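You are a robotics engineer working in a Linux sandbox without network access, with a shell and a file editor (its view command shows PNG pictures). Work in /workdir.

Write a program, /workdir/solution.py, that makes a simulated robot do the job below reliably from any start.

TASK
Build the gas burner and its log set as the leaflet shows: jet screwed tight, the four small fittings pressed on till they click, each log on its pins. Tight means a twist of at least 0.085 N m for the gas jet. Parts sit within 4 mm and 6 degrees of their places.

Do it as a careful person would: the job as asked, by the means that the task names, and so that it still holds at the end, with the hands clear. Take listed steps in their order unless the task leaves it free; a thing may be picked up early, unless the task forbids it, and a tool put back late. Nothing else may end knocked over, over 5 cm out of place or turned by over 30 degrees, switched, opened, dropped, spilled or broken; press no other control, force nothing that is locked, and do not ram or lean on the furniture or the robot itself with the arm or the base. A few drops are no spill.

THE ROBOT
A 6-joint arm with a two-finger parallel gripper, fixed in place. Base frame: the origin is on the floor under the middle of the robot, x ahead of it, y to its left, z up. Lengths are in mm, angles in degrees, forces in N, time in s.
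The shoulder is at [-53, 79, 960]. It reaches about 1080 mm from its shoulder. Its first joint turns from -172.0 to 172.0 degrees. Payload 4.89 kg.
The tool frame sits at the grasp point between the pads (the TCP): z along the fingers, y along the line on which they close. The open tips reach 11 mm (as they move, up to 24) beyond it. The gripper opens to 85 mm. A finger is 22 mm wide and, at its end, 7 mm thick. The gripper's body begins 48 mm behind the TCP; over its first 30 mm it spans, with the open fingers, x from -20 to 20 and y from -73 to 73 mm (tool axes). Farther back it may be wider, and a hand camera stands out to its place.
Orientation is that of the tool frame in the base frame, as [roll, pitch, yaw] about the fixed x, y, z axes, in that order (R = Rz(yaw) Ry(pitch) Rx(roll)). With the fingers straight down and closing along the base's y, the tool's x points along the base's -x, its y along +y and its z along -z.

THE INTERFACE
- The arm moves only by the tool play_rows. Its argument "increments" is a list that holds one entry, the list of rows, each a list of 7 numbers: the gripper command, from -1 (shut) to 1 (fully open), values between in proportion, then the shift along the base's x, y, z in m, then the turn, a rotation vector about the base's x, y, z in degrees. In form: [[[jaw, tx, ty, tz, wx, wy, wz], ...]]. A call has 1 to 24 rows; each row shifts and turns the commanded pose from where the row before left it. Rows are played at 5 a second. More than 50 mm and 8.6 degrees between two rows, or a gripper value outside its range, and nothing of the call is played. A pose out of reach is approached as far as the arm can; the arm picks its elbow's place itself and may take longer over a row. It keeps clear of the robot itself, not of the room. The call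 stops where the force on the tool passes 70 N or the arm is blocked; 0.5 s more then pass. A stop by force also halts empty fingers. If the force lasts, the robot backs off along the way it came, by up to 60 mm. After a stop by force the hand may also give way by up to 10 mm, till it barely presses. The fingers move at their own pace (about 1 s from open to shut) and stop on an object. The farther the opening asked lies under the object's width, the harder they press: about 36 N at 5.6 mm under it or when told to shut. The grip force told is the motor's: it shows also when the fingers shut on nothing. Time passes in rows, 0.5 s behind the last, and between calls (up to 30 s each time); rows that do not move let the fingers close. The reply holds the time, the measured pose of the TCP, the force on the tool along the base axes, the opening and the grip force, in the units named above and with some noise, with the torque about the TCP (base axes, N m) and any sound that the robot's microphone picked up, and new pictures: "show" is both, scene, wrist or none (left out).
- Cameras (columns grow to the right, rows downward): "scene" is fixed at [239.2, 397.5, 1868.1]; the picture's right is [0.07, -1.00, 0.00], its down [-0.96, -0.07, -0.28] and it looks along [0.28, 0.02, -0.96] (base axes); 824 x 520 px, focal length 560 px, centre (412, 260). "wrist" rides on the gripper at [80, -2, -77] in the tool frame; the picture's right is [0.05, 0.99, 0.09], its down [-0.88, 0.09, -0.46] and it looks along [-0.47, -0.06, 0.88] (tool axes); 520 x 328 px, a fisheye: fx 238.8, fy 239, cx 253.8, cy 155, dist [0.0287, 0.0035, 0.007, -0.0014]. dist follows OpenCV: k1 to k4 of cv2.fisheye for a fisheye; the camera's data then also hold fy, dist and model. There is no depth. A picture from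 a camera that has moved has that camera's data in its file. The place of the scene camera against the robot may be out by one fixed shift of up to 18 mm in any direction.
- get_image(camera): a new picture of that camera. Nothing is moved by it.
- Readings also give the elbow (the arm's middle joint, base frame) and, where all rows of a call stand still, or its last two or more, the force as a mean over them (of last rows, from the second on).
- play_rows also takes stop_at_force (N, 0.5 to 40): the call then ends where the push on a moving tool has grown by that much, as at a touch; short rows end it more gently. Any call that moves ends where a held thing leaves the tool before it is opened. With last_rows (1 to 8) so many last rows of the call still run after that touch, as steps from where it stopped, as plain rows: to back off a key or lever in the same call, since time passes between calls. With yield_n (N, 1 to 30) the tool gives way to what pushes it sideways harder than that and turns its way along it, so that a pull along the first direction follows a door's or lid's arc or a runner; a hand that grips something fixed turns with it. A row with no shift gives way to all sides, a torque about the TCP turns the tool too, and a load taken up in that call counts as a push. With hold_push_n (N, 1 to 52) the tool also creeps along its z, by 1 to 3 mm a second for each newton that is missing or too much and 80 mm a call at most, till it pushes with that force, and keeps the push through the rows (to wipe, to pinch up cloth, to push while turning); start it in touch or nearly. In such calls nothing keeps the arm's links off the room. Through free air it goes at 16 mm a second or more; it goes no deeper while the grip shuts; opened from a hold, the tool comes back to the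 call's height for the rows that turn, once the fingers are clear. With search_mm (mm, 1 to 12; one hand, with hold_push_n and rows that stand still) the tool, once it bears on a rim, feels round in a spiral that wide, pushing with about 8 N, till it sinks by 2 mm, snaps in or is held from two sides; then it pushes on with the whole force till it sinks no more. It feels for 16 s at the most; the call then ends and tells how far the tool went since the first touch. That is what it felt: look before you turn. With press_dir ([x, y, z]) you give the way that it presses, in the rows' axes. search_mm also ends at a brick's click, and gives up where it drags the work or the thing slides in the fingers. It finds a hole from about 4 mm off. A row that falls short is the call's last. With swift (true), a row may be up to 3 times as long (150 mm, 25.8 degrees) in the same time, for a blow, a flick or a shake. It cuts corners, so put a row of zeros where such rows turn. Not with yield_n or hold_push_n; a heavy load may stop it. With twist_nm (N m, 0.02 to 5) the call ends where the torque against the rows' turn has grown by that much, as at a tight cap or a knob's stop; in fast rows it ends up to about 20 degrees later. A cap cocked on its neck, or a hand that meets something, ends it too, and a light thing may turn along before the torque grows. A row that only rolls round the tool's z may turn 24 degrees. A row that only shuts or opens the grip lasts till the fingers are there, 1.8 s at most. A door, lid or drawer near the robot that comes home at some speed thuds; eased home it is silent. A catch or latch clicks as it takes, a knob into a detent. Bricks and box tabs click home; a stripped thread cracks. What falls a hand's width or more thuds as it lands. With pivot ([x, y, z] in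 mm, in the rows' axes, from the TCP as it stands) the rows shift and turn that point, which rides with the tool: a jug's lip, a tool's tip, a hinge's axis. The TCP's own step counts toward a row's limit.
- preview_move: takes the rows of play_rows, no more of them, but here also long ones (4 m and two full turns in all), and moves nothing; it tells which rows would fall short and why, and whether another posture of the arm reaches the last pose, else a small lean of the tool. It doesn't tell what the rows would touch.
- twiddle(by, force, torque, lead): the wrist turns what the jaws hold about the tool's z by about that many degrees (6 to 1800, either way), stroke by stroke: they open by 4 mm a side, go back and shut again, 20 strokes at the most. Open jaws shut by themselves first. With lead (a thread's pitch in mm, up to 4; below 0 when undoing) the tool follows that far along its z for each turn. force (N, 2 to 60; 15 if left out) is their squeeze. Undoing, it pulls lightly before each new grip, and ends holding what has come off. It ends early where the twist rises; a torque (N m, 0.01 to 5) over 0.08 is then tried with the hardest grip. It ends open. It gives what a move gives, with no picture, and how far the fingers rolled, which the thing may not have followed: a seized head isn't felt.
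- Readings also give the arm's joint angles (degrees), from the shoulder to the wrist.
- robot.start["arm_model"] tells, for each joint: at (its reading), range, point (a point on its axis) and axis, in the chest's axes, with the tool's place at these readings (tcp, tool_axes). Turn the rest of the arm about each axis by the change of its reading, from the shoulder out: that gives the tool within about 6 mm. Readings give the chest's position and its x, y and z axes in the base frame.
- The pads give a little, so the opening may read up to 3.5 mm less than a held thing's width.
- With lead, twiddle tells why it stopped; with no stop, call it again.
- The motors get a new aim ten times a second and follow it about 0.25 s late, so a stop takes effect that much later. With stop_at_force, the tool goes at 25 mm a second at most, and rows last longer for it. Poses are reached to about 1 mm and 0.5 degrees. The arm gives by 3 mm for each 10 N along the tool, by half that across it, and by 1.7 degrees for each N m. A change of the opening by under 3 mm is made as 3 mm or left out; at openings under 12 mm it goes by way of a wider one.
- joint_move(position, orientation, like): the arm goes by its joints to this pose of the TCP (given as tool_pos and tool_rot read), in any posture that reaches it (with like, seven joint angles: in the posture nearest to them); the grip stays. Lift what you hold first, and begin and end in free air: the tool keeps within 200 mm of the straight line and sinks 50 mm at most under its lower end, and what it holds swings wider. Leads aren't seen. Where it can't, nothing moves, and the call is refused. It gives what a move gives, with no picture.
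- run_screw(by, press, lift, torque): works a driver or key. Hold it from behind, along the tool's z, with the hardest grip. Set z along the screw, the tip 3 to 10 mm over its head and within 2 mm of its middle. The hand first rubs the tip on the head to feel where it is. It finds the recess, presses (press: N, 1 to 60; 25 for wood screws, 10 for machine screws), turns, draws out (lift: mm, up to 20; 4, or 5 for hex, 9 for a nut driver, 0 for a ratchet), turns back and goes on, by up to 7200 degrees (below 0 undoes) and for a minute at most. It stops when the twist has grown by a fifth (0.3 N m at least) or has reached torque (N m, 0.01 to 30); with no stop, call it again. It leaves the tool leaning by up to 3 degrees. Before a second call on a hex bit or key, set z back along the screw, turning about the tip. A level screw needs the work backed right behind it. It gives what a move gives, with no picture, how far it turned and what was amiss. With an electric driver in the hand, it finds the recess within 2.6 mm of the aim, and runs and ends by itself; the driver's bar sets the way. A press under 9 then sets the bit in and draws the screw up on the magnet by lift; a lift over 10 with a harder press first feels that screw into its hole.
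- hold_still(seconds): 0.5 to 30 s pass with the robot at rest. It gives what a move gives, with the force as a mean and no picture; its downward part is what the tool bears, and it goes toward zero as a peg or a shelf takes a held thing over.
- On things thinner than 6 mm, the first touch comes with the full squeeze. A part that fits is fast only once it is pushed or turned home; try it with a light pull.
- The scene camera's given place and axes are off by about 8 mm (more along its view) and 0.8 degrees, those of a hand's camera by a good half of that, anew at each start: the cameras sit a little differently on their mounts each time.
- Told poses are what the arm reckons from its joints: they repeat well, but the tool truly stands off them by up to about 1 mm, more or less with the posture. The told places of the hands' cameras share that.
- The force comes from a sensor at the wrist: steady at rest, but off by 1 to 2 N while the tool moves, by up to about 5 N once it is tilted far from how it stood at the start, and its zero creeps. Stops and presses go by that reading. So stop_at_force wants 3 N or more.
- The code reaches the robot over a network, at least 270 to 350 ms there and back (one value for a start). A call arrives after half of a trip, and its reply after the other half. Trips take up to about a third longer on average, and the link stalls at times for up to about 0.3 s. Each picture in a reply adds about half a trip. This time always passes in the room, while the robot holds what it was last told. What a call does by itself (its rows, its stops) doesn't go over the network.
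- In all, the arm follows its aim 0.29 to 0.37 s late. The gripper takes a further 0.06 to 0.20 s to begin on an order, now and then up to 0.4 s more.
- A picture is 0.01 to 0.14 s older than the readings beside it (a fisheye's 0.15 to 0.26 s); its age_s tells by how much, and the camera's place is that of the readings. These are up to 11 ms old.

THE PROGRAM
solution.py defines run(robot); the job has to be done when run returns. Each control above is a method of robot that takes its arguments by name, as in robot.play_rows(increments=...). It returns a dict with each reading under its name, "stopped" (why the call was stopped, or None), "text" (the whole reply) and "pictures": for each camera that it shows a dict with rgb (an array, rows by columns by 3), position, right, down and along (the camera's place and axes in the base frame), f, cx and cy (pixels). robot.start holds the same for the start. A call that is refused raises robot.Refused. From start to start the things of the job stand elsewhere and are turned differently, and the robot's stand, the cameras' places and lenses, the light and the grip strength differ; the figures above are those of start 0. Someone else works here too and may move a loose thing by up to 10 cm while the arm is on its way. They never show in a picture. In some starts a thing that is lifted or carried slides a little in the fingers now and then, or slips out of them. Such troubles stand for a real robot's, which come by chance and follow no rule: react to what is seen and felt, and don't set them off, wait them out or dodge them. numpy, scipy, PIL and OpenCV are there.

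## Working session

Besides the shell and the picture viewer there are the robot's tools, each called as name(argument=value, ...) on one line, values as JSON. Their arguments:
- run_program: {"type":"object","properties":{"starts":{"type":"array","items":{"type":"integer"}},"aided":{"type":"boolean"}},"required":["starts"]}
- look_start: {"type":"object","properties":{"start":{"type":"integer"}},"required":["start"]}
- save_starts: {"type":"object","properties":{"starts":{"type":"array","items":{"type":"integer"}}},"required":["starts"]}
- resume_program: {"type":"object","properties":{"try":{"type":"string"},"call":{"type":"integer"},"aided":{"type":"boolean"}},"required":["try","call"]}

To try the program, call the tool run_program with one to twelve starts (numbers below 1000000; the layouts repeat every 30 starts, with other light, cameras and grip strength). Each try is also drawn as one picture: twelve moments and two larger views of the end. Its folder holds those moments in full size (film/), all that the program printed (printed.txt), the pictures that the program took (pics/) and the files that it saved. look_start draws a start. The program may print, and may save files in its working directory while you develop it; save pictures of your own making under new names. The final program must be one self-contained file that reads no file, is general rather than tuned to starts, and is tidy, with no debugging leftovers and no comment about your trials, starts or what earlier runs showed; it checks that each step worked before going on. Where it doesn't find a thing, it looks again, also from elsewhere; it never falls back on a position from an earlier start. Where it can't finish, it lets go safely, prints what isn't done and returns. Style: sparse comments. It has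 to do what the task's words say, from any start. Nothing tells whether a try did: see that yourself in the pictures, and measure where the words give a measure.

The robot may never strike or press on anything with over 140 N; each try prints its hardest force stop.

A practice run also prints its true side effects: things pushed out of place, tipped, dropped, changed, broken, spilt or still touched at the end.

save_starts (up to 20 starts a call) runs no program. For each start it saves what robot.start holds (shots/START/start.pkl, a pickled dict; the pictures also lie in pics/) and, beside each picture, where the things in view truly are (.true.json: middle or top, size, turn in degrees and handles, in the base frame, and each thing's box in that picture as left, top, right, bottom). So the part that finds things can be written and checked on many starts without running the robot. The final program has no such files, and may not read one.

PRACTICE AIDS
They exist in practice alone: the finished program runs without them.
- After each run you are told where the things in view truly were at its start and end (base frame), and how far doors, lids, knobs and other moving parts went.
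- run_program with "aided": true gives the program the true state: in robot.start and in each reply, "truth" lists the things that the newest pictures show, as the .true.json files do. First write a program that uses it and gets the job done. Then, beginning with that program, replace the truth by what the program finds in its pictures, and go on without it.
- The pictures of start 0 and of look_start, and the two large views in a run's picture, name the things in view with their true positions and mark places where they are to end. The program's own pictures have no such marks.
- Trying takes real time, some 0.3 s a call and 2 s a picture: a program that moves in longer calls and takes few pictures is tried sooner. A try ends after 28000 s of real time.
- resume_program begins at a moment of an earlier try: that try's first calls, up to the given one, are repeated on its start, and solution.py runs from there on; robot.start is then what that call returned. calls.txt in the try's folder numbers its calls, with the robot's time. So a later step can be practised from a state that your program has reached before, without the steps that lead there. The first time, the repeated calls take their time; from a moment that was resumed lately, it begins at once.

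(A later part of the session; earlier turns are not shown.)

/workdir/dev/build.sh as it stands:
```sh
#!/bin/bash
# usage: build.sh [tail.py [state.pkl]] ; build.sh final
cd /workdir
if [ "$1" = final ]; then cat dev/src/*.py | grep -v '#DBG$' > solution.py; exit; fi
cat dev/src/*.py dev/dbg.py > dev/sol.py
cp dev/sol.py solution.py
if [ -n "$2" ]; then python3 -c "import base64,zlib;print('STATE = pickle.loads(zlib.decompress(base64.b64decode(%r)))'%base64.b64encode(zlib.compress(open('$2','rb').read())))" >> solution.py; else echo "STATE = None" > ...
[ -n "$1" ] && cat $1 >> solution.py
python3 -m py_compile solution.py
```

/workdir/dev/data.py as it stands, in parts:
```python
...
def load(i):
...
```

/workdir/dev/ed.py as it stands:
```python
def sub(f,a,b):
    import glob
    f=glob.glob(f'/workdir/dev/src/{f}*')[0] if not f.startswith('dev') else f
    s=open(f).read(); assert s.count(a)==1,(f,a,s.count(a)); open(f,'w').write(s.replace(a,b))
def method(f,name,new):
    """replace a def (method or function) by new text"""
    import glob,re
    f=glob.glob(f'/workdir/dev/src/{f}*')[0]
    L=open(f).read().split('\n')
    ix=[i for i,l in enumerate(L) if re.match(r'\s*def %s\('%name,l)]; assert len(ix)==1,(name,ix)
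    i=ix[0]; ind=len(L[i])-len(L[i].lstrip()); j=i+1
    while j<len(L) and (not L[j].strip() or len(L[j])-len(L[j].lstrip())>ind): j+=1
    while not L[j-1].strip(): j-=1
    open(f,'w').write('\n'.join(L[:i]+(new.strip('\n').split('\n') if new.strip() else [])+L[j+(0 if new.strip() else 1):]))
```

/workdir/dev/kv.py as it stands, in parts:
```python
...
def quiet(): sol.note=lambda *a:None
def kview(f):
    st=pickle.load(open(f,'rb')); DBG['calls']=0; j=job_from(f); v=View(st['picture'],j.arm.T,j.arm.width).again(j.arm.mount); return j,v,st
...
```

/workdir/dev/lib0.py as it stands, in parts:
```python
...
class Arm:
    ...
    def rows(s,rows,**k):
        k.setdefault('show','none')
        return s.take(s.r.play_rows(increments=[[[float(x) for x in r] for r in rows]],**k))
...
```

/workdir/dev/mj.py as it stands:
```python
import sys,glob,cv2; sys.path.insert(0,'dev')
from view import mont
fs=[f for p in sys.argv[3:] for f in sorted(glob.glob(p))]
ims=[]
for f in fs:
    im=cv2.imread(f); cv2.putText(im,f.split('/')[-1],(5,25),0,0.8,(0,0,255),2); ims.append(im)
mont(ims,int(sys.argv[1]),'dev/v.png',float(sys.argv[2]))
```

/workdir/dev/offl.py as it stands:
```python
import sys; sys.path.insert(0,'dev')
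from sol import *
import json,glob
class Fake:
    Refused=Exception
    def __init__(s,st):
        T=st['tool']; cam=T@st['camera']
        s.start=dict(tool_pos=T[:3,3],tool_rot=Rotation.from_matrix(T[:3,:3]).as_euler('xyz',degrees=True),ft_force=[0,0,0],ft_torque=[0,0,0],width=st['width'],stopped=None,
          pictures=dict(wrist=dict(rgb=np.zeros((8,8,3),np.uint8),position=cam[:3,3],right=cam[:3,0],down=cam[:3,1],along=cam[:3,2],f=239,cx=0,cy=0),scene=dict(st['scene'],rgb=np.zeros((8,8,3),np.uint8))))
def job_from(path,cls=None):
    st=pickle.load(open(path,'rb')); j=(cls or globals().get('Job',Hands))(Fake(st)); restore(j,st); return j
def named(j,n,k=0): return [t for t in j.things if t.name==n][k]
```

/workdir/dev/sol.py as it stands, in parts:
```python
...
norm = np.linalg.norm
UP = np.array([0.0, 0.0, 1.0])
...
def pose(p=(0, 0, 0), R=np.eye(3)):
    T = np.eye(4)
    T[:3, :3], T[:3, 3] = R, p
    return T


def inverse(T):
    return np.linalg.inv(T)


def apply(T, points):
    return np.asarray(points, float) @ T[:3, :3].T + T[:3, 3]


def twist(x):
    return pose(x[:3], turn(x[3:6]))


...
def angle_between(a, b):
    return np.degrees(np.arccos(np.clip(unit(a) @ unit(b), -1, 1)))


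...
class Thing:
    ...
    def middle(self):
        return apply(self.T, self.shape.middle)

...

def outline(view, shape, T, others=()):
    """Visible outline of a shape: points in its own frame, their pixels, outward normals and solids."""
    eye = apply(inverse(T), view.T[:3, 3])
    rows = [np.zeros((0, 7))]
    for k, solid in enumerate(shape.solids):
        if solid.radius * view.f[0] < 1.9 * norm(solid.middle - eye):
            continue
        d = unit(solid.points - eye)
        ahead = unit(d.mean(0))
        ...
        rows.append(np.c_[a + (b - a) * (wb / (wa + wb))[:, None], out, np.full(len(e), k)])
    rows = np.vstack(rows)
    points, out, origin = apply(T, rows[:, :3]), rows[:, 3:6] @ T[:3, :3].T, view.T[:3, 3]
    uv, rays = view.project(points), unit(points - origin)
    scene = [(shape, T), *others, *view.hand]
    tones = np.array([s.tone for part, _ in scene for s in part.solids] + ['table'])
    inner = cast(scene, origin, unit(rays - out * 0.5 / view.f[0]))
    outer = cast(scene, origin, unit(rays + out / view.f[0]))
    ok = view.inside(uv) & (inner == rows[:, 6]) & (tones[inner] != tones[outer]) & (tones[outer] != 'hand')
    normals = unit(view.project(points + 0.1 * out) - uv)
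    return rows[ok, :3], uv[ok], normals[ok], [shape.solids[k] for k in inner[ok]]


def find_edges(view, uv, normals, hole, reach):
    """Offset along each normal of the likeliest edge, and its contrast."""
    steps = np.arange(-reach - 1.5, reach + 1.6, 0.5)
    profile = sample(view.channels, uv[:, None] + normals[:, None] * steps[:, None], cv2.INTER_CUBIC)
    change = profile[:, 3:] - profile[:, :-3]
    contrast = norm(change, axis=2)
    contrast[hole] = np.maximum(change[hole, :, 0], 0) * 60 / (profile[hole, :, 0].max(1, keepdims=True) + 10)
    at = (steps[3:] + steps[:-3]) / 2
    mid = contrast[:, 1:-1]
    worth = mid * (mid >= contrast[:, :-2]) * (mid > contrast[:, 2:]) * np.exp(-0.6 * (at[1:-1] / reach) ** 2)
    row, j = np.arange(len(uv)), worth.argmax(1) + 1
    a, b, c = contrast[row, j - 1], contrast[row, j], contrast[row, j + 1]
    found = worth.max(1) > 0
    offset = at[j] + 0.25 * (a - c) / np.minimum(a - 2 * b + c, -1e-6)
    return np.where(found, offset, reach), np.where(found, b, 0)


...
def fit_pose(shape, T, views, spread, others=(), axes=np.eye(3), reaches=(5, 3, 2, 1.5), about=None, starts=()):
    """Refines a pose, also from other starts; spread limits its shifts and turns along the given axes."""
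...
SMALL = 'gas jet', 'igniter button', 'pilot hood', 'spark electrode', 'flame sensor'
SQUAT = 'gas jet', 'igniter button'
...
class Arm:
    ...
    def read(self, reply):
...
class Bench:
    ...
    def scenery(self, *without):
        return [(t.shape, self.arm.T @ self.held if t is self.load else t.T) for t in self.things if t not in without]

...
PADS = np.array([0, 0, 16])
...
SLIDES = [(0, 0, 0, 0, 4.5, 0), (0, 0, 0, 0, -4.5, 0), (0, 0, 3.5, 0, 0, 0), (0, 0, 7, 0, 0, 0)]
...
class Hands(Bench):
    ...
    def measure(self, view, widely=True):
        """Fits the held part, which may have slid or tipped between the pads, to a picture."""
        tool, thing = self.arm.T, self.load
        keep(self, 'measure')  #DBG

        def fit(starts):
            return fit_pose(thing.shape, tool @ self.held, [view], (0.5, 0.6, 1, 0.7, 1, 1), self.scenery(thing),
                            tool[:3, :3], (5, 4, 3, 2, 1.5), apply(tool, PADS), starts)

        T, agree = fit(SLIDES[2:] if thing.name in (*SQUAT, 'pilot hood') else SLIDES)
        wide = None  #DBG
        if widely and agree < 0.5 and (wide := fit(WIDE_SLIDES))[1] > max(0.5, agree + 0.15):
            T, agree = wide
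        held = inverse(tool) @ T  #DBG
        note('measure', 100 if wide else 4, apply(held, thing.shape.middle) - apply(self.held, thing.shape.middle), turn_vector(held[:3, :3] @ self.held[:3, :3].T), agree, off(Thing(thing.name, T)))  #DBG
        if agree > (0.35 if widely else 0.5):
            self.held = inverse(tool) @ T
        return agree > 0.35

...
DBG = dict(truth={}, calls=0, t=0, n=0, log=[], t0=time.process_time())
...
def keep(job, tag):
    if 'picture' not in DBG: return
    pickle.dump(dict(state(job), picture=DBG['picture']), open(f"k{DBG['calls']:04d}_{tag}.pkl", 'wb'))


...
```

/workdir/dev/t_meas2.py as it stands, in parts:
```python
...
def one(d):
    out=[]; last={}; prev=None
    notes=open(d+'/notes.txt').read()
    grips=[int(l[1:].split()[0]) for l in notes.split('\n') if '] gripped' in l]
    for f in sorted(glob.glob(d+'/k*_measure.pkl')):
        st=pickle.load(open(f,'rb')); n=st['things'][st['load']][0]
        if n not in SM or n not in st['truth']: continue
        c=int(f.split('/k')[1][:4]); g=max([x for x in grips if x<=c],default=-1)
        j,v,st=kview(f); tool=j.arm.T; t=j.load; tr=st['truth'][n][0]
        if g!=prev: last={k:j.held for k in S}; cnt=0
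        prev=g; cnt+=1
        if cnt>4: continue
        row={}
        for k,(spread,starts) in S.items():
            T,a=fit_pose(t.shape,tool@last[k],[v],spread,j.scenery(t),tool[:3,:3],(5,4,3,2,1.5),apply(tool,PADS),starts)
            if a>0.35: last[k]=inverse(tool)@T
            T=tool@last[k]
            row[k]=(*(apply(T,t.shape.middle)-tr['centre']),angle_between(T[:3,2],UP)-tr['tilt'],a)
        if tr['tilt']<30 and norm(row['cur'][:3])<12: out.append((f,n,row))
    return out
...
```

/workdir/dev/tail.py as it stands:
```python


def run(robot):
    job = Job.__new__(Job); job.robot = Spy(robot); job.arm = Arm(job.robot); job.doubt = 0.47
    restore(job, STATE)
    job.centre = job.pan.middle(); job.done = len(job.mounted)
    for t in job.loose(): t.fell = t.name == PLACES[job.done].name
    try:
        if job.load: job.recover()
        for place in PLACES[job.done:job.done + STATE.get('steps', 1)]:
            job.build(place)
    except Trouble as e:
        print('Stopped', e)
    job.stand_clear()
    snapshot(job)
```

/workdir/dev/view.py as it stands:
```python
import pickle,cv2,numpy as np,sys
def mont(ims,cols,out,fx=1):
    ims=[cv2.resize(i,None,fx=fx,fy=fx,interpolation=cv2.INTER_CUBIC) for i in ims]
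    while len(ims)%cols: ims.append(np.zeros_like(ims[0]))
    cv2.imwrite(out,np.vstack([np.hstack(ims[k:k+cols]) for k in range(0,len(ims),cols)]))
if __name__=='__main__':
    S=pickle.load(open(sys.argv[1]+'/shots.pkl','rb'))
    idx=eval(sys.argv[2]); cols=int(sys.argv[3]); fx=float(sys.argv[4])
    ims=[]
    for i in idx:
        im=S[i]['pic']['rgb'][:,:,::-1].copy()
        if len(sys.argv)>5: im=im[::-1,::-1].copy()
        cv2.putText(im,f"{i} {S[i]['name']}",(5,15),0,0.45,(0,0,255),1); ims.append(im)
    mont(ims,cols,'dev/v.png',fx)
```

```bash
cd /workdir && dev/sum.sh 048
```

```text
== 048_start151 f ga f bu f pi sp f fl ig gr gr as oa RAKE@412 f bi bi ch JUDGE ok 1.47
== 048_start153 ga bu pi (last@142 0.00) f sp f <233 stopped in row 5: the held thing left the tool; the comman>
   [233 flame sensor the part slipped out of the fingers] (spot@237 0.24) f fl ig gr gr as oa bi bi ch
   [536 [('charred log', np.float64(437.8), 5.0, 0)] 437.83]
== 048_start156 ga f bu f pi sp fl igx2 gr <382 stopped in row 10: the held thing left the tool; the comma>
   [382 grate bar the part slipped out of the fingers] gr as oa bi bi ch JUDGE ok 1.52
== 048_start158 (spot@32 0.0) f ga f bu f pix4 f sp f fl ig gr gr as oa bi bi <566 stopped in row 1: the held thing left the tool; the comman>
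   [566 charred log the part slipped out of the fingers] ch JUDGE ok 2.14
== 048_start161 ga f bu (spot@112 0.09) f pi sp f fl ig gr gr as (reg@404 0.60) (reg@407 0.64) oa bi bi ch JUDGE ok 2.02
== 048_start164 (spot@29 0.0) ga bu pi sp fl ig gr gr as oa (spot@372 0.44) bi bi ch JUDGE ok 1.48
== 048_start167 ga bu pi f sp f fl ig gr gr as oa bi bi <437 stopped in row 5: the held thing left the tool; the comman>
   [437 charred log the part slipped out of the fingers] (spot@446 0.0) ch JUDGE ok 2.16
== 048_start170 f ga f bu pi sp RAKE@235 (spot@243 0.24) RAKE@252 f fl ig gr gr as oa bi bi ch JUDGE ok 1.63
== 048_start172 (reg@43 0.59) ga bu (last@99 0.27) pi sp f f fl ig gr.38 gr gr.45 gr (spot@344 0.43) as (reg@382 0.52) (reg@386 0.53) oa (reg@416 0.64) bi bi ch JUDGE ok 1.24
== 048_start175 ga bu pi f sp f fl (spot@253 0.18) ig gr gr as (reg@398 0.59) oa bi bi ch JUDGE ok 1.30
== 048_start177 (meas@48 0.44) (meas@54 0.44) (meas@71 0.48)
   [99 gas jet the gas jet does not go onto its place] (meas@103 0.84) gax10 f bu (meas@214 0.8) (meas@241 0.11) (meas@245 0.12) (meas@269 0.21)
   [305 pilot hood the pilot hood does not go onto its place] (meas@310 0.66) (meas@328 0.5) (meas@330 0.7) pix12 f sp f fl ig gr gr.51 (spot@591 0.52) as oa.71 bi f <708 stopped in row 1: the held thing left the tool; the comman>
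   [708 birch log the part slipped out of the fingers] bi ch JUDGE ok 1.61
== 048_start179 ga bu pi sp f fl ig gr gr as oa bi bi ch JUDGE ok 1.35
```

```bash
cd /workdir && ls runs/048_start153/film | tail -4; awk -F'[][ ]' '($2>=28 && $2<=104)||($2>=195 && $2<=345)' runs/048_start177/notes.txt | grep "measure\|plan\|gripped\|last look\|spot\|fetch" | cut -c1-170; ls runs/048_start177/d00[3-7]* runs/048_start177/d02[1-5]*; python3 dev/mj.py 3 0.5 $(ls runs/048_start153/d*check* | tail -1) runs/048_start177/d004[48]_align* runs/048_start177/d023[5-9]_align* runs/048_start177/d024*align*
```

```text
08_593s.png
09_732s.png
10_1005s.png
11_1162s.png
[30 84s cpu21] spot gas jet 1.42 off [ 0.  -0.5 -0.3] yaw -81.0 tilt 0
[30 84s cpu22] plan gas jet 0.07 [ 23. 761. 769.   0.  90.  76.] [ 60. 713. 791.   0.  90. 122.]
[34 97s cpu22] last look 0.99 [0.46 0.17 0.  ] off [ 0.5 -0.3 -0.3] yaw -81.0 tilt 0
[37 103s cpu22] gripped 18.00 [-0.3  0.3  0.2] [ 0.12 -0.16  0.  ]
[40 111s cpu22] measure 4 [-0.08  0.25 -0.35] [ 0.02 -0.07 -0.07] 0.72 off [-0.2 -0.4 -1.3] yaw -92.0 tilt 0
[45 117s cpu22] measure 4 [ 0.14 -0.07  7.45] [0.   0.08 0.05] 0.67 off [ 0.4 -0.3 -8.7] yaw -92.0 tilt 0
[48 120s cpu22] measure 4 [ 0.14 -0.02  0.43] [-0.01  0.08  0.06] 0.44 off [ 0.3 -0.1 -8.8] yaw -92.0 tilt 0
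[54 130s cpu23] measure 4 [ 0.13 -0.14  0.46] [0.02 0.04 0.01] 0.44 off [-0.2 -0.1 -9.1] yaw -92.0 tilt 0
[71 158s cpu23] measure 4 [ 0.09 -0.13  0.31] [0.02 0.05 0.03] 0.48 off [-0.  -0.6 -8.5] yaw -92.0 tilt 0
[103 217s cpu24] measure 100 [-2.83  0.17 -5.22] [ 0.   11.76 -0.06] 0.84 off [ 2.2 -1.7 -3.1] yaw -82.0 tilt 0
[201 508s cpu33] spot pilot hood 1.21 off [ 0.1 -0.1 -0.3] yaw -64.0 tilt 89
[201 508s cpu34] plan pilot hood 5.42 [ 20. 729. 771.   3. 114.  84.] [ 77. 624. 784.  -8. 155. -81.]
[205 520s cpu34] last look 0.98 [ 0.25 -0.17  0.  ] off [ 0.4 -0.2 -0.2] yaw -64.0 tilt 89
[210 529s cpu34] gripped 16.80 [ 0.2  0.  -0.1] [ 0.1  -0.25  0.14]
[214 541s cpu36] measure 100 [ 3.3  -0.39 -5.31] [-0.08  0.52 -0.46] 0.80 off [-2.9  0.4  4.3] yaw 177.0 tilt 3
[217 546s cpu36] measure 4 [-0.09  0.24 -0.21] [0.   0.13 0.05] 0.88 off [-3.3  0.7  4.6] yaw 177.0 tilt 3
[221 551s cpu36] measure 4 [-0.16  0.15 -0.19] [0.02 0.13 0.14] 1.00 off [-3.5  0.5  4.5] yaw 177.0 tilt 3
[241 579s cpu37] measure 4 [-0.01 -0.08  3.52] [-0.01 -0.   -0.06] 0.11 off [-3.   0.8 -0.7] yaw -175.0 tilt 21
[245 583s cpu37] measure 4 [ 0.18 -0.23  7.43] [-0.01 -0.09 -0.2 ] 0.12 off [ 0.2  0.1 -1.8] yaw -174.0 tilt 21
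[269 617s cpu37] measure 4 [ 0.46 -0.31  7.97] [-0.01 -0.2  -0.24] 0.21 off [ 1.1 -0.3 -2.6] yaw -175.0 tilt 21
[310 683s cpu38] measure 100 [1.98 0.24 6.06] [  0.03 -14.01   0.17] 0.66 off [ 0.5  0.5 -0.3] yaw 69.0 tilt 110
[318 700s cpu39] spot pilot hood 1.31 off [-0.4 -0.1 -0.3] yaw 24.0 tilt 89
[318 700s cpu39] plan pilot hood 5.38 [ 20. 726. 771.   3. 114.  82.] [ 77. 622. 784.  -7. 155. -82.]
[321 707s cpu39] last look 1.00 [-0.14  0.62  0.  ] off [-0.6  0.6 -0.3] yaw 24.0 tilt 89
[324 714s cpu39] gripped 16.50 [1.8 0.  0. ] [0.2  0.54 0.44]
[328 727s cpu39] measure 4 [0.46 0.17 0.42] [-0.01 -0.5   0.08] 0.50 off [-0.8 -0.4 -0.1] yaw 180.0 tilt 4
[330 729s cpu41] measure 100 [ 0.52 -0.17 -1.77] [-0.04 -6.46 -0.16] 0.70 off [-1.9  0.3  2.3] yaw 180.0 tilt 3
[334 736s cpu42] measure 4 [-0.16  0.47  2.94] [-0.09  0.46  0.03] 0.69 off [ 0.1 -0.6  0.8] yaw 180.0 tilt 4
[338 741s cpu42] measure 4 [-0.4  -0.34 -0.79] [-0.01  0.08 -0.25] 0.71 off [-0.4  0.4 -0. ] yaw 180.0 tilt 3
runs/048_start177/d0030_spot.jpg
runs/048_start177/d0034_last.jpg
runs/048_start177/d0040_align.jpg
runs/048_start177/d0045_align.jpg
runs/048_start177/d0048_align.jpg
runs/048_start177/d0054_align.jpg
runs/048_start177/d0071_align.jpg
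runs/048_start177/d0214_align.jpg
runs/048_start177/d0217_align.jpg
runs/048_start177/d0221_align.jpg
runs/048_start177/d0241_align.jpg
runs/048_start177/d0245_align.jpg
```

View /workdir/dev/v.png

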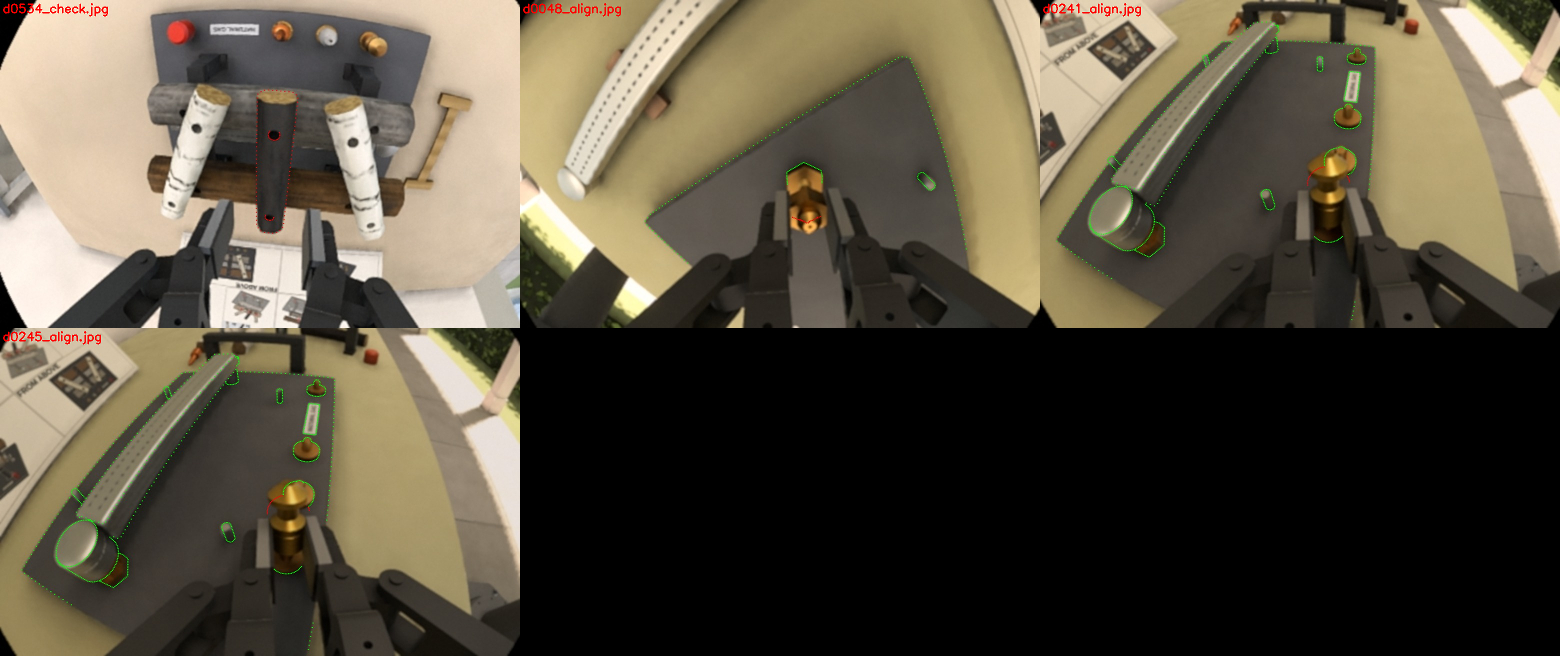

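```bash
cd /workdir && cat > dev/t_meas3.py <<'E'
from kv import *
import re,itertools as it
quiet()
part=int(sys.argv[1]); out=[]
src=open('dev/sol.py').read()
a=src.index('def outline('); b=src.index('def find_edges')
o0=sol.outline
exec(src[a:b].replace("(tones[inner] != tones[outer])","((tones[inner] != tones[outer]) | (outer >= len(shape.solids)))"),sol.__dict__); o1=sol.outline
ST=[(0,0,0,0,0,0)]+SLIDES+[(0,0,z,0,t,0) for z in (0,4) for t in (-9,9)]+[(0,0,4,0,t,0) for t in (-4.5,4.5)]
for d in sorted(glob.glob('runs/03[5-8]_*')+glob.glob('runs/048_*'))[part::2]:
    if int(d.split('start')[1])%30==3: continue
    notes=open(d+'/notes.txt').read()
    ev=[(int(c),k) for c,k in re.findall(r'\[(\d+) \S+ \S+\] (gripped|try|put)',notes)]
    held=None; lastg=None
    for f in sorted(glob.glob(d+'/k*_measure.pkl')):
        c=int(f[-16:-12]); prev=[e for e in ev if e[0]<c]
        if not prev or prev[-1][1]!='gripped': continue
        st=pickle.load(open(f,'rb'))
        if st['things'][st['load']][0] not in SMALL: continue
        j,v,st=kview(f); t=j.load; tool=j.arm.T
        if prev[-1]!=lastg: held=j.held; lastg=prev[-1]
        tr=st['truth'][t.name][0]; rows=[]
        for o in (o0,o1):
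            sol.outline=o; r=[]
            for s in ST:
                fr=pose(apply(tool,PADS),tool[:3,:3]); T0=fr@twist(s)@inverse(fr)@tool@held
                T,ag=fit_pose(t.shape,T0,[v],(0.5,0.6,1,0.7,1,1),j.scenery(t),tool[:3,:3],(5,4,3,2,1.5),apply(tool,PADS))
                r.append((ag,len(o(v,t.shape,T,j.scenery(t))[0]),*(apply(T,t.shape.middle)-tr['centre']),angle_between(T[:3,2],UP)-tr['tilt']))
            rows.append(r)
        out.append(dict(f=f,g=(d,lastg),name=t.name,rows=np.array(rows),prior=apply(tool@held,t.shape.middle)-tr['centre'],h=(tool@held)[2,3]-j.pan.T[2,3],tool=tool,tilt=angle_between((tool@held)[:3,2],UP)-tr['tilt']))
pickle.dump(out,open(f'dev/meas3_{part}.pkl','wb')); print(len(out))
E
export OMP_NUM_THREADS=1; (python3 dev/t_meas3.py 0 & python3 dev/t_meas3.py 1; wait)
```

```text
347
370
```

```bash
cd /workdir && cat > dev/t.py <<'E'
import pickle,numpy as np
np.set_printoptions(precision=1,suppress=True,linewidth=200)
D=sum([pickle.load(open(f'dev/meas3_{k}.pkl','rb')) for k in (0,1)],[])
n=np.linalg.norm
print('true slides')
for e in D:
    if n(e['prior'])>2.3 or abs(e['tilt'])>3.5:
        print(e['f'][5:-12],e['name'][:5],round(e['h']),-e['prior']@e['tool'][:3,:3],round(e['tilt']),' '.join(f"{r[0]*100:.0f}/{r[1]:.0f}:{n(r[2:5]):.0f}" for r in e['rows'][0][:5]))
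def ev(label,f):
    err=np.array([f(e) for e in D]); xy=n(err[:,:2],axis=1)
    print(label,'xy>1.5',(xy>1.5).sum(),'xy>2.2',(xy>2.2).sum(),'all>3.5',(n(err,axis=1)>3.5).sum(),'rms',np.sqrt((xy**2).mean()).round(2))
def pick(o,k,m,allst=False,rel=0):
    def f(e):
        R=e['rows'][o]; ix=range(len(R)) if allst==2 else [0,3,4] if e['name'] in('gas jet','igniter button','pilot hood') and not allst else range(5)
        best=(-1,None)
        for i in ix:
            a=R[i,0]*R[i,1]/max(R[i,1]+k,rel*R[0,1],1)
            if a>best[0]+m: best=(a,i)
        return R[best[1],2:5] if R[best[1],0]>(0.35 if e['h']>45 else 0.5) else e['prior']
    return f
ev('prior',lambda e:e['prior'])
for o in (0,1):
  for k,rel in ((0,0),(15,0),(0,1)):
    for m in (0.05,0.12):
      for al in (0,1,2): ev(f'o{o} k{k} rel{rel} m{m} al{al}',pick(o,k,m,al,rel))
E
python3 dev/t.py
```

```text
true slides
035_start50/k0042 gas j 30 [-0.8 -0.2  0.9] -6 64/42:2 47/43:2 100/41:1 80/41:1 14/44:7
035_start50/k0063 gas j 58 [ 0.3 -0.3 -2.3] 0 85/41:1 88/43:1 76/45:1 26/42:6 15/39:11
036_start52/k0222 flame 33 [-1.4 -0.1  1.8] 1 90/69:2 74/66:3 61/71:2 75/70:1 26/76:7
036_start61/k0156 gas j 59 [-1.2  0.5  0.9] -90 49/58:2 47/57:2 44/61:2 40/61:1 11/63:6
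036_start61/k0159 gas j 33 [-0.4  0.3  0.5] -90 58/32:1 57/31:1 43/35:1 36/34:0 12/43:6
036_start61/k0470 flame 63 [0.8 0.2 1.5] -5 41/54:0 52/47:0 68/58:1 69/54:3 64/58:5
036_start61/k0474 flame 61 [0.4 0.1 1.9] -4 44/54:0 32/46:2 79/57:0 67/55:3 67/56:4
036_start61/k0477 flame 36 [0.8 0.1 1.7] -5 50/54:0 40/47:0 82/60:1 67/55:3 68/56:5
036_start66/k0151 pilot 64 [-0.9  0.7  2.1] -1 100/18:2 83/18:2 100/17:2 82/17:1 25/27:5
036_start66/k0155 pilot 59 [-0.9  0.1  2.4] -1 100/17:3 84/19:3 100/17:2 84/19:1 11/27:5
036_start66/k0157 pilot 34 [-0.7  0.3  2.4] -1 100/29:2 100/28:2 100/30:2 100/30:0 17/34:5
036_start66/k0227 flame 64 [0.1 1.  1.8] -5 71/56:2 81/53:2 36/62:1 59/57:1 12/61:5
036_start68/k0149 pilot 64 [2.1 0.3 1.7] -1 90/29:1 90/31:1 100/28:2 93/30:3 88/32:4
036_start68/k0218 spark 58 [-0.  -0.1  1.7] -4 43/54:1 35/51:3 84/56:1 51/56:2 45/57:4
036_start71/k0186 spark 60 [ 1.1 -0.7  0.3] -5 59/66:2 72/64:2 51/67:2 56/66:3 70/67:5
036_start71/k0188 spark 63 [ 1.  -0.   0.3] -4 61/65:1 75/63:1 58/67:2 63/68:3 73/66:5
038_start102/k0215 spark 58 [-0.9 -1.4  2. ] 0 91/58:2 54/56:3 52/57:2 90/58:1 7/69:5
038_start102/k0219 spark 33 [-0.7 -1.1  2.1] 0 88/58:2 45/55:3 46/56:2 83/58:1 60/58:2
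038_start106/k0160 spark 62 [0.5 0.  0.3] -4 63/71:1 52/69:2 93/73:1 60/72:3 58/73:5
038_start106/k0164 spark 59 [-0.  -0.1  0.6] 4 62/71:1 45/69:2 86/73:1 62/71:3 59/73:5
038_start106/k0166 spark 34 [-0.1 -0.2  0.7] 4 60/72:1 50/68:2 94/72:1 60/72:3 62/73:5
038_start110/k0269 flame 62 [-2.1 -0.1  1.4] 0 95/65:3 63/61:3 42/69:2 81/63:1 33/72:7
038_start110/k0273 flame 58 [-2.  -0.   1.2] 0 100/65:3 66/62:3 57/69:2 87/63:1 26/73:7
038_start110/k0275 flame 33 [-2.  -0.3  1.3] 0 82/65:3 62/61:3 61/68:3 74/65:1 33/73:7
038_start94/k0150 pilot 33 [-1.7  0.2  1.8] -1 100/34:3 100/35:3 100/35:3 100/36:1 11/35:6
038_start94/k0269 flame 34 [-2.3  0.4  1.6] 1 90/72:3 66/68:4 47/78:2 90/73:2 36/76:7
048_start158/k0071 gas j 58 [-0.5 -0.4 -2.3] 0 90/40:1 95/38:0 81/43:1 29/34:6 12/31:10
048_start158/k0184 pilot 61 [0.3 0.9 1.1] -4 84/37:1 39/28:2 94/36:1 75/40:3 72/40:5
048_start158/k0334 flame 61 [-1.9  0.3  1.5] -5 71/57:3 46/52:3 92/61:2 61/56:2 40/57:4
048_start158/k0336 flame 59 [-1.7  0.3  1.9] 4 78/57:3 44/52:3 97/61:2 53/57:2 41/57:4
048_start158/k0339 flame 34 [-1.8  0.4  1.9] 3 48/58:3 42/52:3 75/62:2 59/56:2 25/59:5
036_start54/k0210 spark 58 [-1.4 -0.2  1.9] -1 96/68:2 72/67:4 63/70:2 99/67:1 32/76:6
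036_start62/k0264 ignit 34 [-0.7  0.1 -3.9] 1 98/66:1 97/67:1 93/68:1 3/69:8 24/74:12
036_start62/k0266 ignit 31 [-0.3  0.1 -3.9] 1 99/68:1 96/67:1 90/68:1 37/70:8 35/70:10
038_start105/k0038 gas j 58 [ 1.  -0.5 -2.7] 0 85/41:2 86/42:2 80/47:3 77/43:4 24/37:9
038_start105/k0045 gas j 32 [ 1.1 -0.6 -3. ] 0 76/21:3 48/21:3 68/25:3 46/24:5 50/22:9
048_start156/k0294 ignit 63 [ 0.3 -0.4 -5.8] 0 100/59:2 98/58:2 100/59:2 5/60:9 15/62:14
048_start156/k0298 ignit 54 [ 0.1  0.6 -5. ] 1 17/59:5 16/57:5 15/59:5 10/60:8 13/62:12
048_start156/k0305 ignit 28 [ 0.6 -0.1 -5. ] 1 18/59:6 14/59:6 17/59:6 42/61:9 43/64:11
048_start161/k0150 pilot 63 [-0.6 -0.1  1.6] -4 75/49:1 42/42:2 93/45:1 67/52:2 45/55:3
048_start161/k0153 pilot 58 [-0.3  0.4  2.5] -2 71/42:1 59/37:3 84/42:1 68/44:1 54/48:3
048_start172/k0152 spark 63 [-1.  -0.7  2.4] -1 95/64:2 53/63:3 67/65:2 84/64:1 21/79:5
048_start172/k0157 spark 34 [-1.  -0.9  2.2] 0 89/64:3 52/64:3 57/65:2 86/64:1 15/79:5
048_start177/k0328 pilot 61 [ 0.8 -0.5  1. ] -4 50/52:1 36/59:1 69/52:1 34/59:2 26/60:5
048_start177/k0338 pilot 33 [0.6 0.4 1.3] 4 86/23:1 43/21:1 91/22:1 74/24:2 26/31:5
prior xy>1.5 41 xy>2.2 2 all>3.5 5 rms 0.81
o0 k0 rel0 m0.05 al0 xy>1.5 32 xy>2.2 4 all>3.5 5 rms 0.79
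o0 k0 rel0 m0.05 al1 xy>1.5 30 xy>2.2 2 all>3.5 4 rms 0.78
o0 k0 rel0 m0.05 al2 xy>1.5 34 xy>2.2 5 all>3.5 5 rms 0.82
o0 k0 rel0 m0.12 al0 xy>1.5 31 xy>2.2 5 all>3.5 5 rms 0.79
o0 k0 rel0 m0.12 al1 xy>1.5 29 xy>2.2 3 all>3.5 4 rms 0.78
o0 k0 rel0 m0.12 al2 xy>1.5 31 xy>2.2 4 all>3.5 4 rms 0.79
o0 k15 rel0 m0.05 al0 xy>1.5 31 xy>2.2 4 all>3.5 5 rms 0.79
o0 k15 rel0 m0.05 al1 xy>1.5 29 xy>2.2 2 all>3.5 4 rms 0.77
o0 k15 rel0 m0.05 al2 xy>1.5 34 xy>2.2 6 all>3.5 5 rms 0.82
o0 k15 rel0 m0.12 al0 xy>1.5 29 xy>2.2 6 all>3.5 4 rms 0.79
o0 k15 rel0 m0.12 al1 xy>1.5 26 xy>2.2 4 all>3.5 4 rms 0.78
o0 k15 rel0 m0.12 al2 xy>1.5 27 xy>2.2 5 all>3.5 4 rms 0.79
o0 k0 rel1 m0.05 al0 xy>1.5 32 xy>2.2 4 all>3.5 5 rms 0.79
o0 k0 rel1 m0.05 al1 xy>1.5 30 xy>2.2 2 all>3.5 4 rms 0.78
o0 k0 rel1 m0.05 al2 xy>1.5 34 xy>2.2 4 all>3.5 4 rms 0.8
o0 k0 rel1 m0.12 al0 xy>1.5 30 xy>2.2 6 all>3.5 5 rms 0.79
o0 k0 rel1 m0.12 al1 xy>1.5 27 xy>2.2 4 all>3.5 4 rms 0.78
o0 k0 rel1 m0.12 al2 xy>1.5 28 xy>2.2 4 all>3.5 3 rms 0.78
o1 k0 rel0 m0.05 al0 xy>1.5 31 xy>2.2 0 all>3.5 2 rms 0.78
o1 k0 rel0 m0.05 al1 xy>1.5 29 xy>2.2 1 all>3.5 2 rms 0.77
o1 k0 rel0 m0.05 al2 xy>1.5 34 xy>2.2 5 all>3.5 3 rms 0.81
o1 k0 rel0 m0.12 al0 xy>1.5 28 xy>2.2 1 all>3.5 2 rms 0.77
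o1 k0 rel0 m0.12 al1 xy>1.5 28 xy>2.2 1 all>3.5 2 rms 0.77
o1 k0 rel0 m0.12 al2 xy>1.5 30 xy>2.2 3 all>3.5 2 rms 0.78
o1 k15 rel0 m0.05 al0 xy>1.5 29 xy>2.2 0 all>3.5 2 rms 0.77
o1 k15 rel0 m0.05 al1 xy>1.5 28 xy>2.2 1 all>3.5 2 rms 0.76
o1 k15 rel0 m0.05 al2 xy>1.5 31 xy>2.2 4 all>3.5 3 rms 0.8
o1 k15 rel0 m0.12 al0 xy>1.5 26 xy>2.2 2 all>3.5 2 rms 0.77
o1 k15 rel0 m0.12 al1 xy>1.5 26 xy>2.2 2 all>3.5 2 rms 0.77
o1 k15 rel0 m0.12 al2 xy>1.5 27 xy>2.2 4 all>3.5 2 rms 0.78
o1 k0 rel1 m0.05 al0 xy>1.5 31 xy>2.2 0 all>3.5 2 rms 0.78
o1 k0 rel1 m0.05 al1 xy>1.5 29 xy>2.2 1 all>3.5 2 rms 0.77
o1 k0 rel1 m0.05 al2 xy>1.5 33 xy>2.2 4 all>3.5 2 rms 0.79
o1 k0 rel1 m0.12 al0 xy>1.5 27 xy>2.2 2 all>3.5 2 rms 0.77
o1 k0 rel1 m0.12 al1 xy>1.5 27 xy>2.2 2 all>3.5 2 rms 0.77
o1 k0 rel1 m0.12 al2 xy>1.5 28 xy>2.2 3 all>3.5 1 rms 0.77
```

```bash
cd /workdir && cat > dev/t.py <<'E'
from kv import *
quiet()
src=open('dev/sol.py').read()
a=src.index('def outline('); b=src.index('def find_edges')
o0=sol.outline
exec(src[a:b].replace("(tones[inner] != tones[outer])","((tones[inner] != tones[outer]) | (outer >= len(shape.solids)))"),sol.__dict__); o1=sol.outline
R={}
for f in sorted(glob.glob('runs/03[68]_*/k*check*')+glob.glob('runs/048_*/k*check*')):
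    j,v,st=kview(f); t=j.things[int(f.split('check')[1][:-4])]; r=[]
    for o in (o0,o1):
        sol.outline=o
        T,ag=fit_pose(t.shape,t.T,[v],(1,)*6,j.scenery(t),starts=[(0,0,0,0,0,a) for a in (15,30,45) if t.name=='gas jet'])
        r+=[ag,norm(apply(T,t.shape.middle)-t.middle())]
    R.setdefault(t.name,[]).append(r)
for n,r in R.items():
    r=np.array(r); print(n,len(r),np.sort(r[:,0])[:4],np.sort(r[:,2])[:4],r[:,1].max().round(1),r[:,3].max().round(1))
E
python3 dev/t.py; awk -F'[][ ]' '($2>=176 && $2<=215)' runs/048_start158/notes.txt | grep "measure\|try\|regis" | cut -c1-150;  awk -F'[][ ]' '($2>=280 && $2<=310)' runs/048_start156/notes.txt | grep -v "aligned" | cut -c1-150
```

```text
gas jet 36 [0.82 0.83 0.84 0.85] [0.51 0.52 0.52 0.56] 0.7 2.0
burner bar 36 [0.73 0.75 0.75 0.75] [0.73 0.74 0.75 0.75] 1.8 1.1
pilot hood 36 [0.74 0.78 0.83 0.84] [0.72 0.73 0.77 0.78] 0.8 0.7
spark electrode 36 [0.61 0.74 0.87 0.88] [0.61 0.74 0.87 0.88] 0.4 0.4
flame sensor 36 [0.85 0.85 0.86 0.87] [0.85 0.85 0.86 0.87] 0.3 0.3
igniter button 36 [0.97 0.97 0.99 1.  ] [0.97 0.97 0.99 1.  ] 0.6 0.6
grate bar 74 [0.38 0.38 0.45 0.48] [0.38 0.38 0.45 0.48] 1.1 1.1
ash log 34 [0.59 0.6  0.61 0.62] [0.59 0.6  0.61 0.62] 1.0 1.0
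oak log 34 [0.71 0.73 0.74 0.74] [0.71 0.73 0.74 0.74] 0.9 0.9
birch log 68 [0.85 0.88 0.91 0.91] [0.85 0.88 0.91 0.91] 1.0 1.0
charred log 34 [0.78 0.84 0.84 0.85] [0.78 0.84 0.84 0.85] 0.9 0.9
[184 512s cpu35] register [-0.45 -0.17  0.12] [-0.    0.    0.07] 0.92
[184 512s cpu35] measure 4 [0.9  0.46 2.02] [ 0.05 -0.75  0.35] 0.84 off [ 1.2  0.3 -0. ] yaw 156.0 tilt 4
[186 514s cpu36] register [ 0.05 -0.06 -0.38] [ 0.    0.   -0.02] 0.91
[186 514s cpu36] measure 4 [ 0.08  0.15 -0.05] [ 0.01 -0.05  0.14] 0.97 off [ 1.  -0.1  0. ] yaw 156.0 tilt 3
[193 524s cpu36] register [0.05 0.03 0.05] [-0.    0.   -0.01] 0.91
[193 524s cpu36] measure 4 [-0.02 -0.06 -0.31] [ 0.    0.05 -0.03] 1.00 off [ 0.8  0.1 -0.2] yaw 156.0 tilt 3
[194 526s cpu36] try 0 0
[201 535s cpu36] register [-0.06 -0.08  0.08] [-0.    0.    0.01] 0.93
[201 535s cpu36] measure 4 [0.13 0.11 0.08] [ 0.01 -0.08  0.08] 1.00 off [ 1.5 -0.3  0.4] yaw 156.0 tilt 3
[201 535s cpu36] try 0 0
[207 544s cpu36] try 2 0
[214 555s cpu36] try -2 0
[284 664s cpu38] register [ 0.18 -0.13  0.17] [0.   0.   0.22] 0.89
[284 664s cpu38] check flame sensor [ 0.04 -0.17 -0.19] [0.16 0.26 0.  ] 0.97 off [ 0.2 -0.3  0.1] yaw -61.0 tilt 0
[284 664s cpu38] snapshot 
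[286 670s cpu38] spot igniter button 1.32 off [-0.6  0.3  0.7] yaw 97.0 tilt 0
[286 670s cpu38] plan igniter button 0.00 [  2. 662. 760.   0.  90. 112.] [ 27. 509. 784.  -0.  90. 115.]
[289 677s cpu38] last look 1.00 [-0.01 -0.16 -0.  ] off [-0.6  0.1  0.7] yaw 97.0 tilt 0
[291 682s cpu38] gripped 23.60 [0.2 0.1 0.7] [ 0.04 -0.15  0.6 ]
[292 684s cpu38] lifted 23.60 [ 0.1 -0.1  0.8] [0.02 0.03 0.01]
[294 689s cpu38] register [-0.06  0.06  0.02] [ 0.    0.   -0.11] 0.86
[294 689s cpu38] measure 4 [-1.28 -0.01 -4.15] [-0.02 -0.26  0.05] 1.00 off [ 0.4 -1.6 -1.6] yaw 116.0 tilt 0
[298 694s cpu38] register [-0.03 -0.09  0.2 ] [0.01 0.   0.  ] 0.84
[298 694s cpu38] measure 4 [-0.14  0.03 -0.14] [-0.01 -0.04  0.03] 1.00 off [-0.5 -1.5 -0.7] yaw 116.0 tilt 0
[304 703s cpu39] snapshot 
[305 703s cpu39] register [ 0.11  0.08 -0.07] [ 0.01  0.01 -0.06] 0.85
[305 703s cpu39] measure 4 [ 0.07 -0.05  0.12] [0.02 0.02 0.02] 1.00 off [ 0.1 -1.9 -0.8] yaw 116.0 tilt 0
[305 703s cpu39] try 0 0
[307 707s cpu39]    > play_rows stopped in row 6: TOUCH {} [0.3, 0.2, 1.0] 23.60
[307 707s cpu39] ease 8.51 [-0.1  0.2  0.2] [-0.03 -0.01  0.02]
[308 708s cpu39] ease 8.41 [-0.6  0.   2.6] [-0.03 -0.03  0.02]
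[309 710s cpu39] ease 8.41 [-1.8 -0.8  7.4] [-0.04 -0.01  0.01]
```

```bash
cd /workdir && cat > dev/t.py <<'E'
import pickle,numpy as np
D=sum([pickle.load(open(f'dev/meas3_{k}.pkl','rb')) for k in (0,1)],[])
n=np.linalg.norm
for name in sorted({e['name'] for e in D}):
  for o in (0,1):
    for ix in ([0,3,4],range(5)):
        out=[]
        for e in D:
            if e['name']!=name: continue
            R=e['rows'][o]; b=0
            for i in ix:
                if R[i,0]>R[b,0]+0.05: b=i
            out.append([*R[b],e['h']])
        r=np.array(out); print(name[:5],o,len(ix),len(r),'xy>1.5',(n(r[:,2:4],axis=1)>1.5).sum(),'>3.5',(n(r[:,2:5],axis=1)>3.5).sum(),'tilt>3',(abs(r[:,5])>3).sum(),'high<.5',((r[:,0]<.5)&(r[:,6]>45)).sum(),'low<.5',((r[:,0]<.5)&(r[:,6]<45)).sum())
E
python3 dev/t.py
```

```text
flame 0 3 171 xy>1.5 9 >3.5 0 tilt>3 8 high<.5 0 low<.5 0
flame 0 5 171 xy>1.5 4 >3.5 0 tilt>3 1 high<.5 0 low<.5 0
flame 1 3 171 xy>1.5 9 >3.5 0 tilt>3 8 high<.5 0 low<.5 0
flame 1 5 171 xy>1.5 4 >3.5 0 tilt>3 1 high<.5 0 low<.5 0
gas j 0 3 112 xy>1.5 3 >3.5 1 tilt>3 3 high<.5 1 low<.5 1
gas j 0 5 112 xy>1.5 3 >3.5 0 tilt>3 27 high<.5 1 low<.5 0
gas j 1 3 112 xy>1.5 4 >3.5 0 tilt>3 3 high<.5 1 low<.5 2
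gas j 1 5 112 xy>1.5 4 >3.5 0 tilt>3 18 high<.5 1 low<.5 1
ignit 0 3 134 xy>1.5 5 >3.5 2 tilt>3 0 high<.5 1 low<.5 1
ignit 0 5 134 xy>1.5 4 >3.5 2 tilt>3 3 high<.5 1 low<.5 1
ignit 1 3 134 xy>1.5 5 >3.5 2 tilt>3 0 high<.5 1 low<.5 1
ignit 1 5 134 xy>1.5 4 >3.5 2 tilt>3 3 high<.5 1 low<.5 1
pilot 0 3 151 xy>1.5 13 >3.5 2 tilt>3 3 high<.5 3 low<.5 0
pilot 0 5 151 xy>1.5 12 >3.5 2 tilt>3 11 high<.5 0 low<.5 0
pilot 1 3 151 xy>1.5 13 >3.5 2 tilt>3 3 high<.5 0 low<.5 3
pilot 1 5 151 xy>1.5 10 >3.5 0 tilt>3 7 high<.5 0 low<.5 0
spark 0 3 149 xy>1.5 12 >3.5 3 tilt>3 6 high<.5 0 low<.5 0
spark 0 5 149 xy>1.5 7 >3.5 0 tilt>3 7 high<.5 0 low<.5 0
spark 1 3 149 xy>1.5 12 >3.5 3 tilt>3 6 high<.5 0 low<.5 0
spark 1 5 149 xy>1.5 7 >3.5 0 tilt>3 7 high<.5 0 low<.5 0
```

```bash
cd /workdir && cat > /tmp/e.py <<'E'
import sys; sys.path.insert(0,'/workdir/dev')
from ed import *
sub('08',"""        keep(self, 'measure')  #DBG
""","""        others = () if thing.name in SMALL else self.scenery(thing)
        keep(self, 'measure')  #DBG
""")
sub('08',"(0.5, 0.6, 1, 0.7, 1, 1), self.scenery(thing),","(0.5, 0.6, 1, 0.7, 1, 1), others,")
sub('08',"thing.name in (*SQUAT, 'pilot hood')","thing.name in SQUAT")
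E
python3 /tmp/e.py; dev/build.sh; cp -r dev/src dev/bak/7
```

```text
(no output)
```

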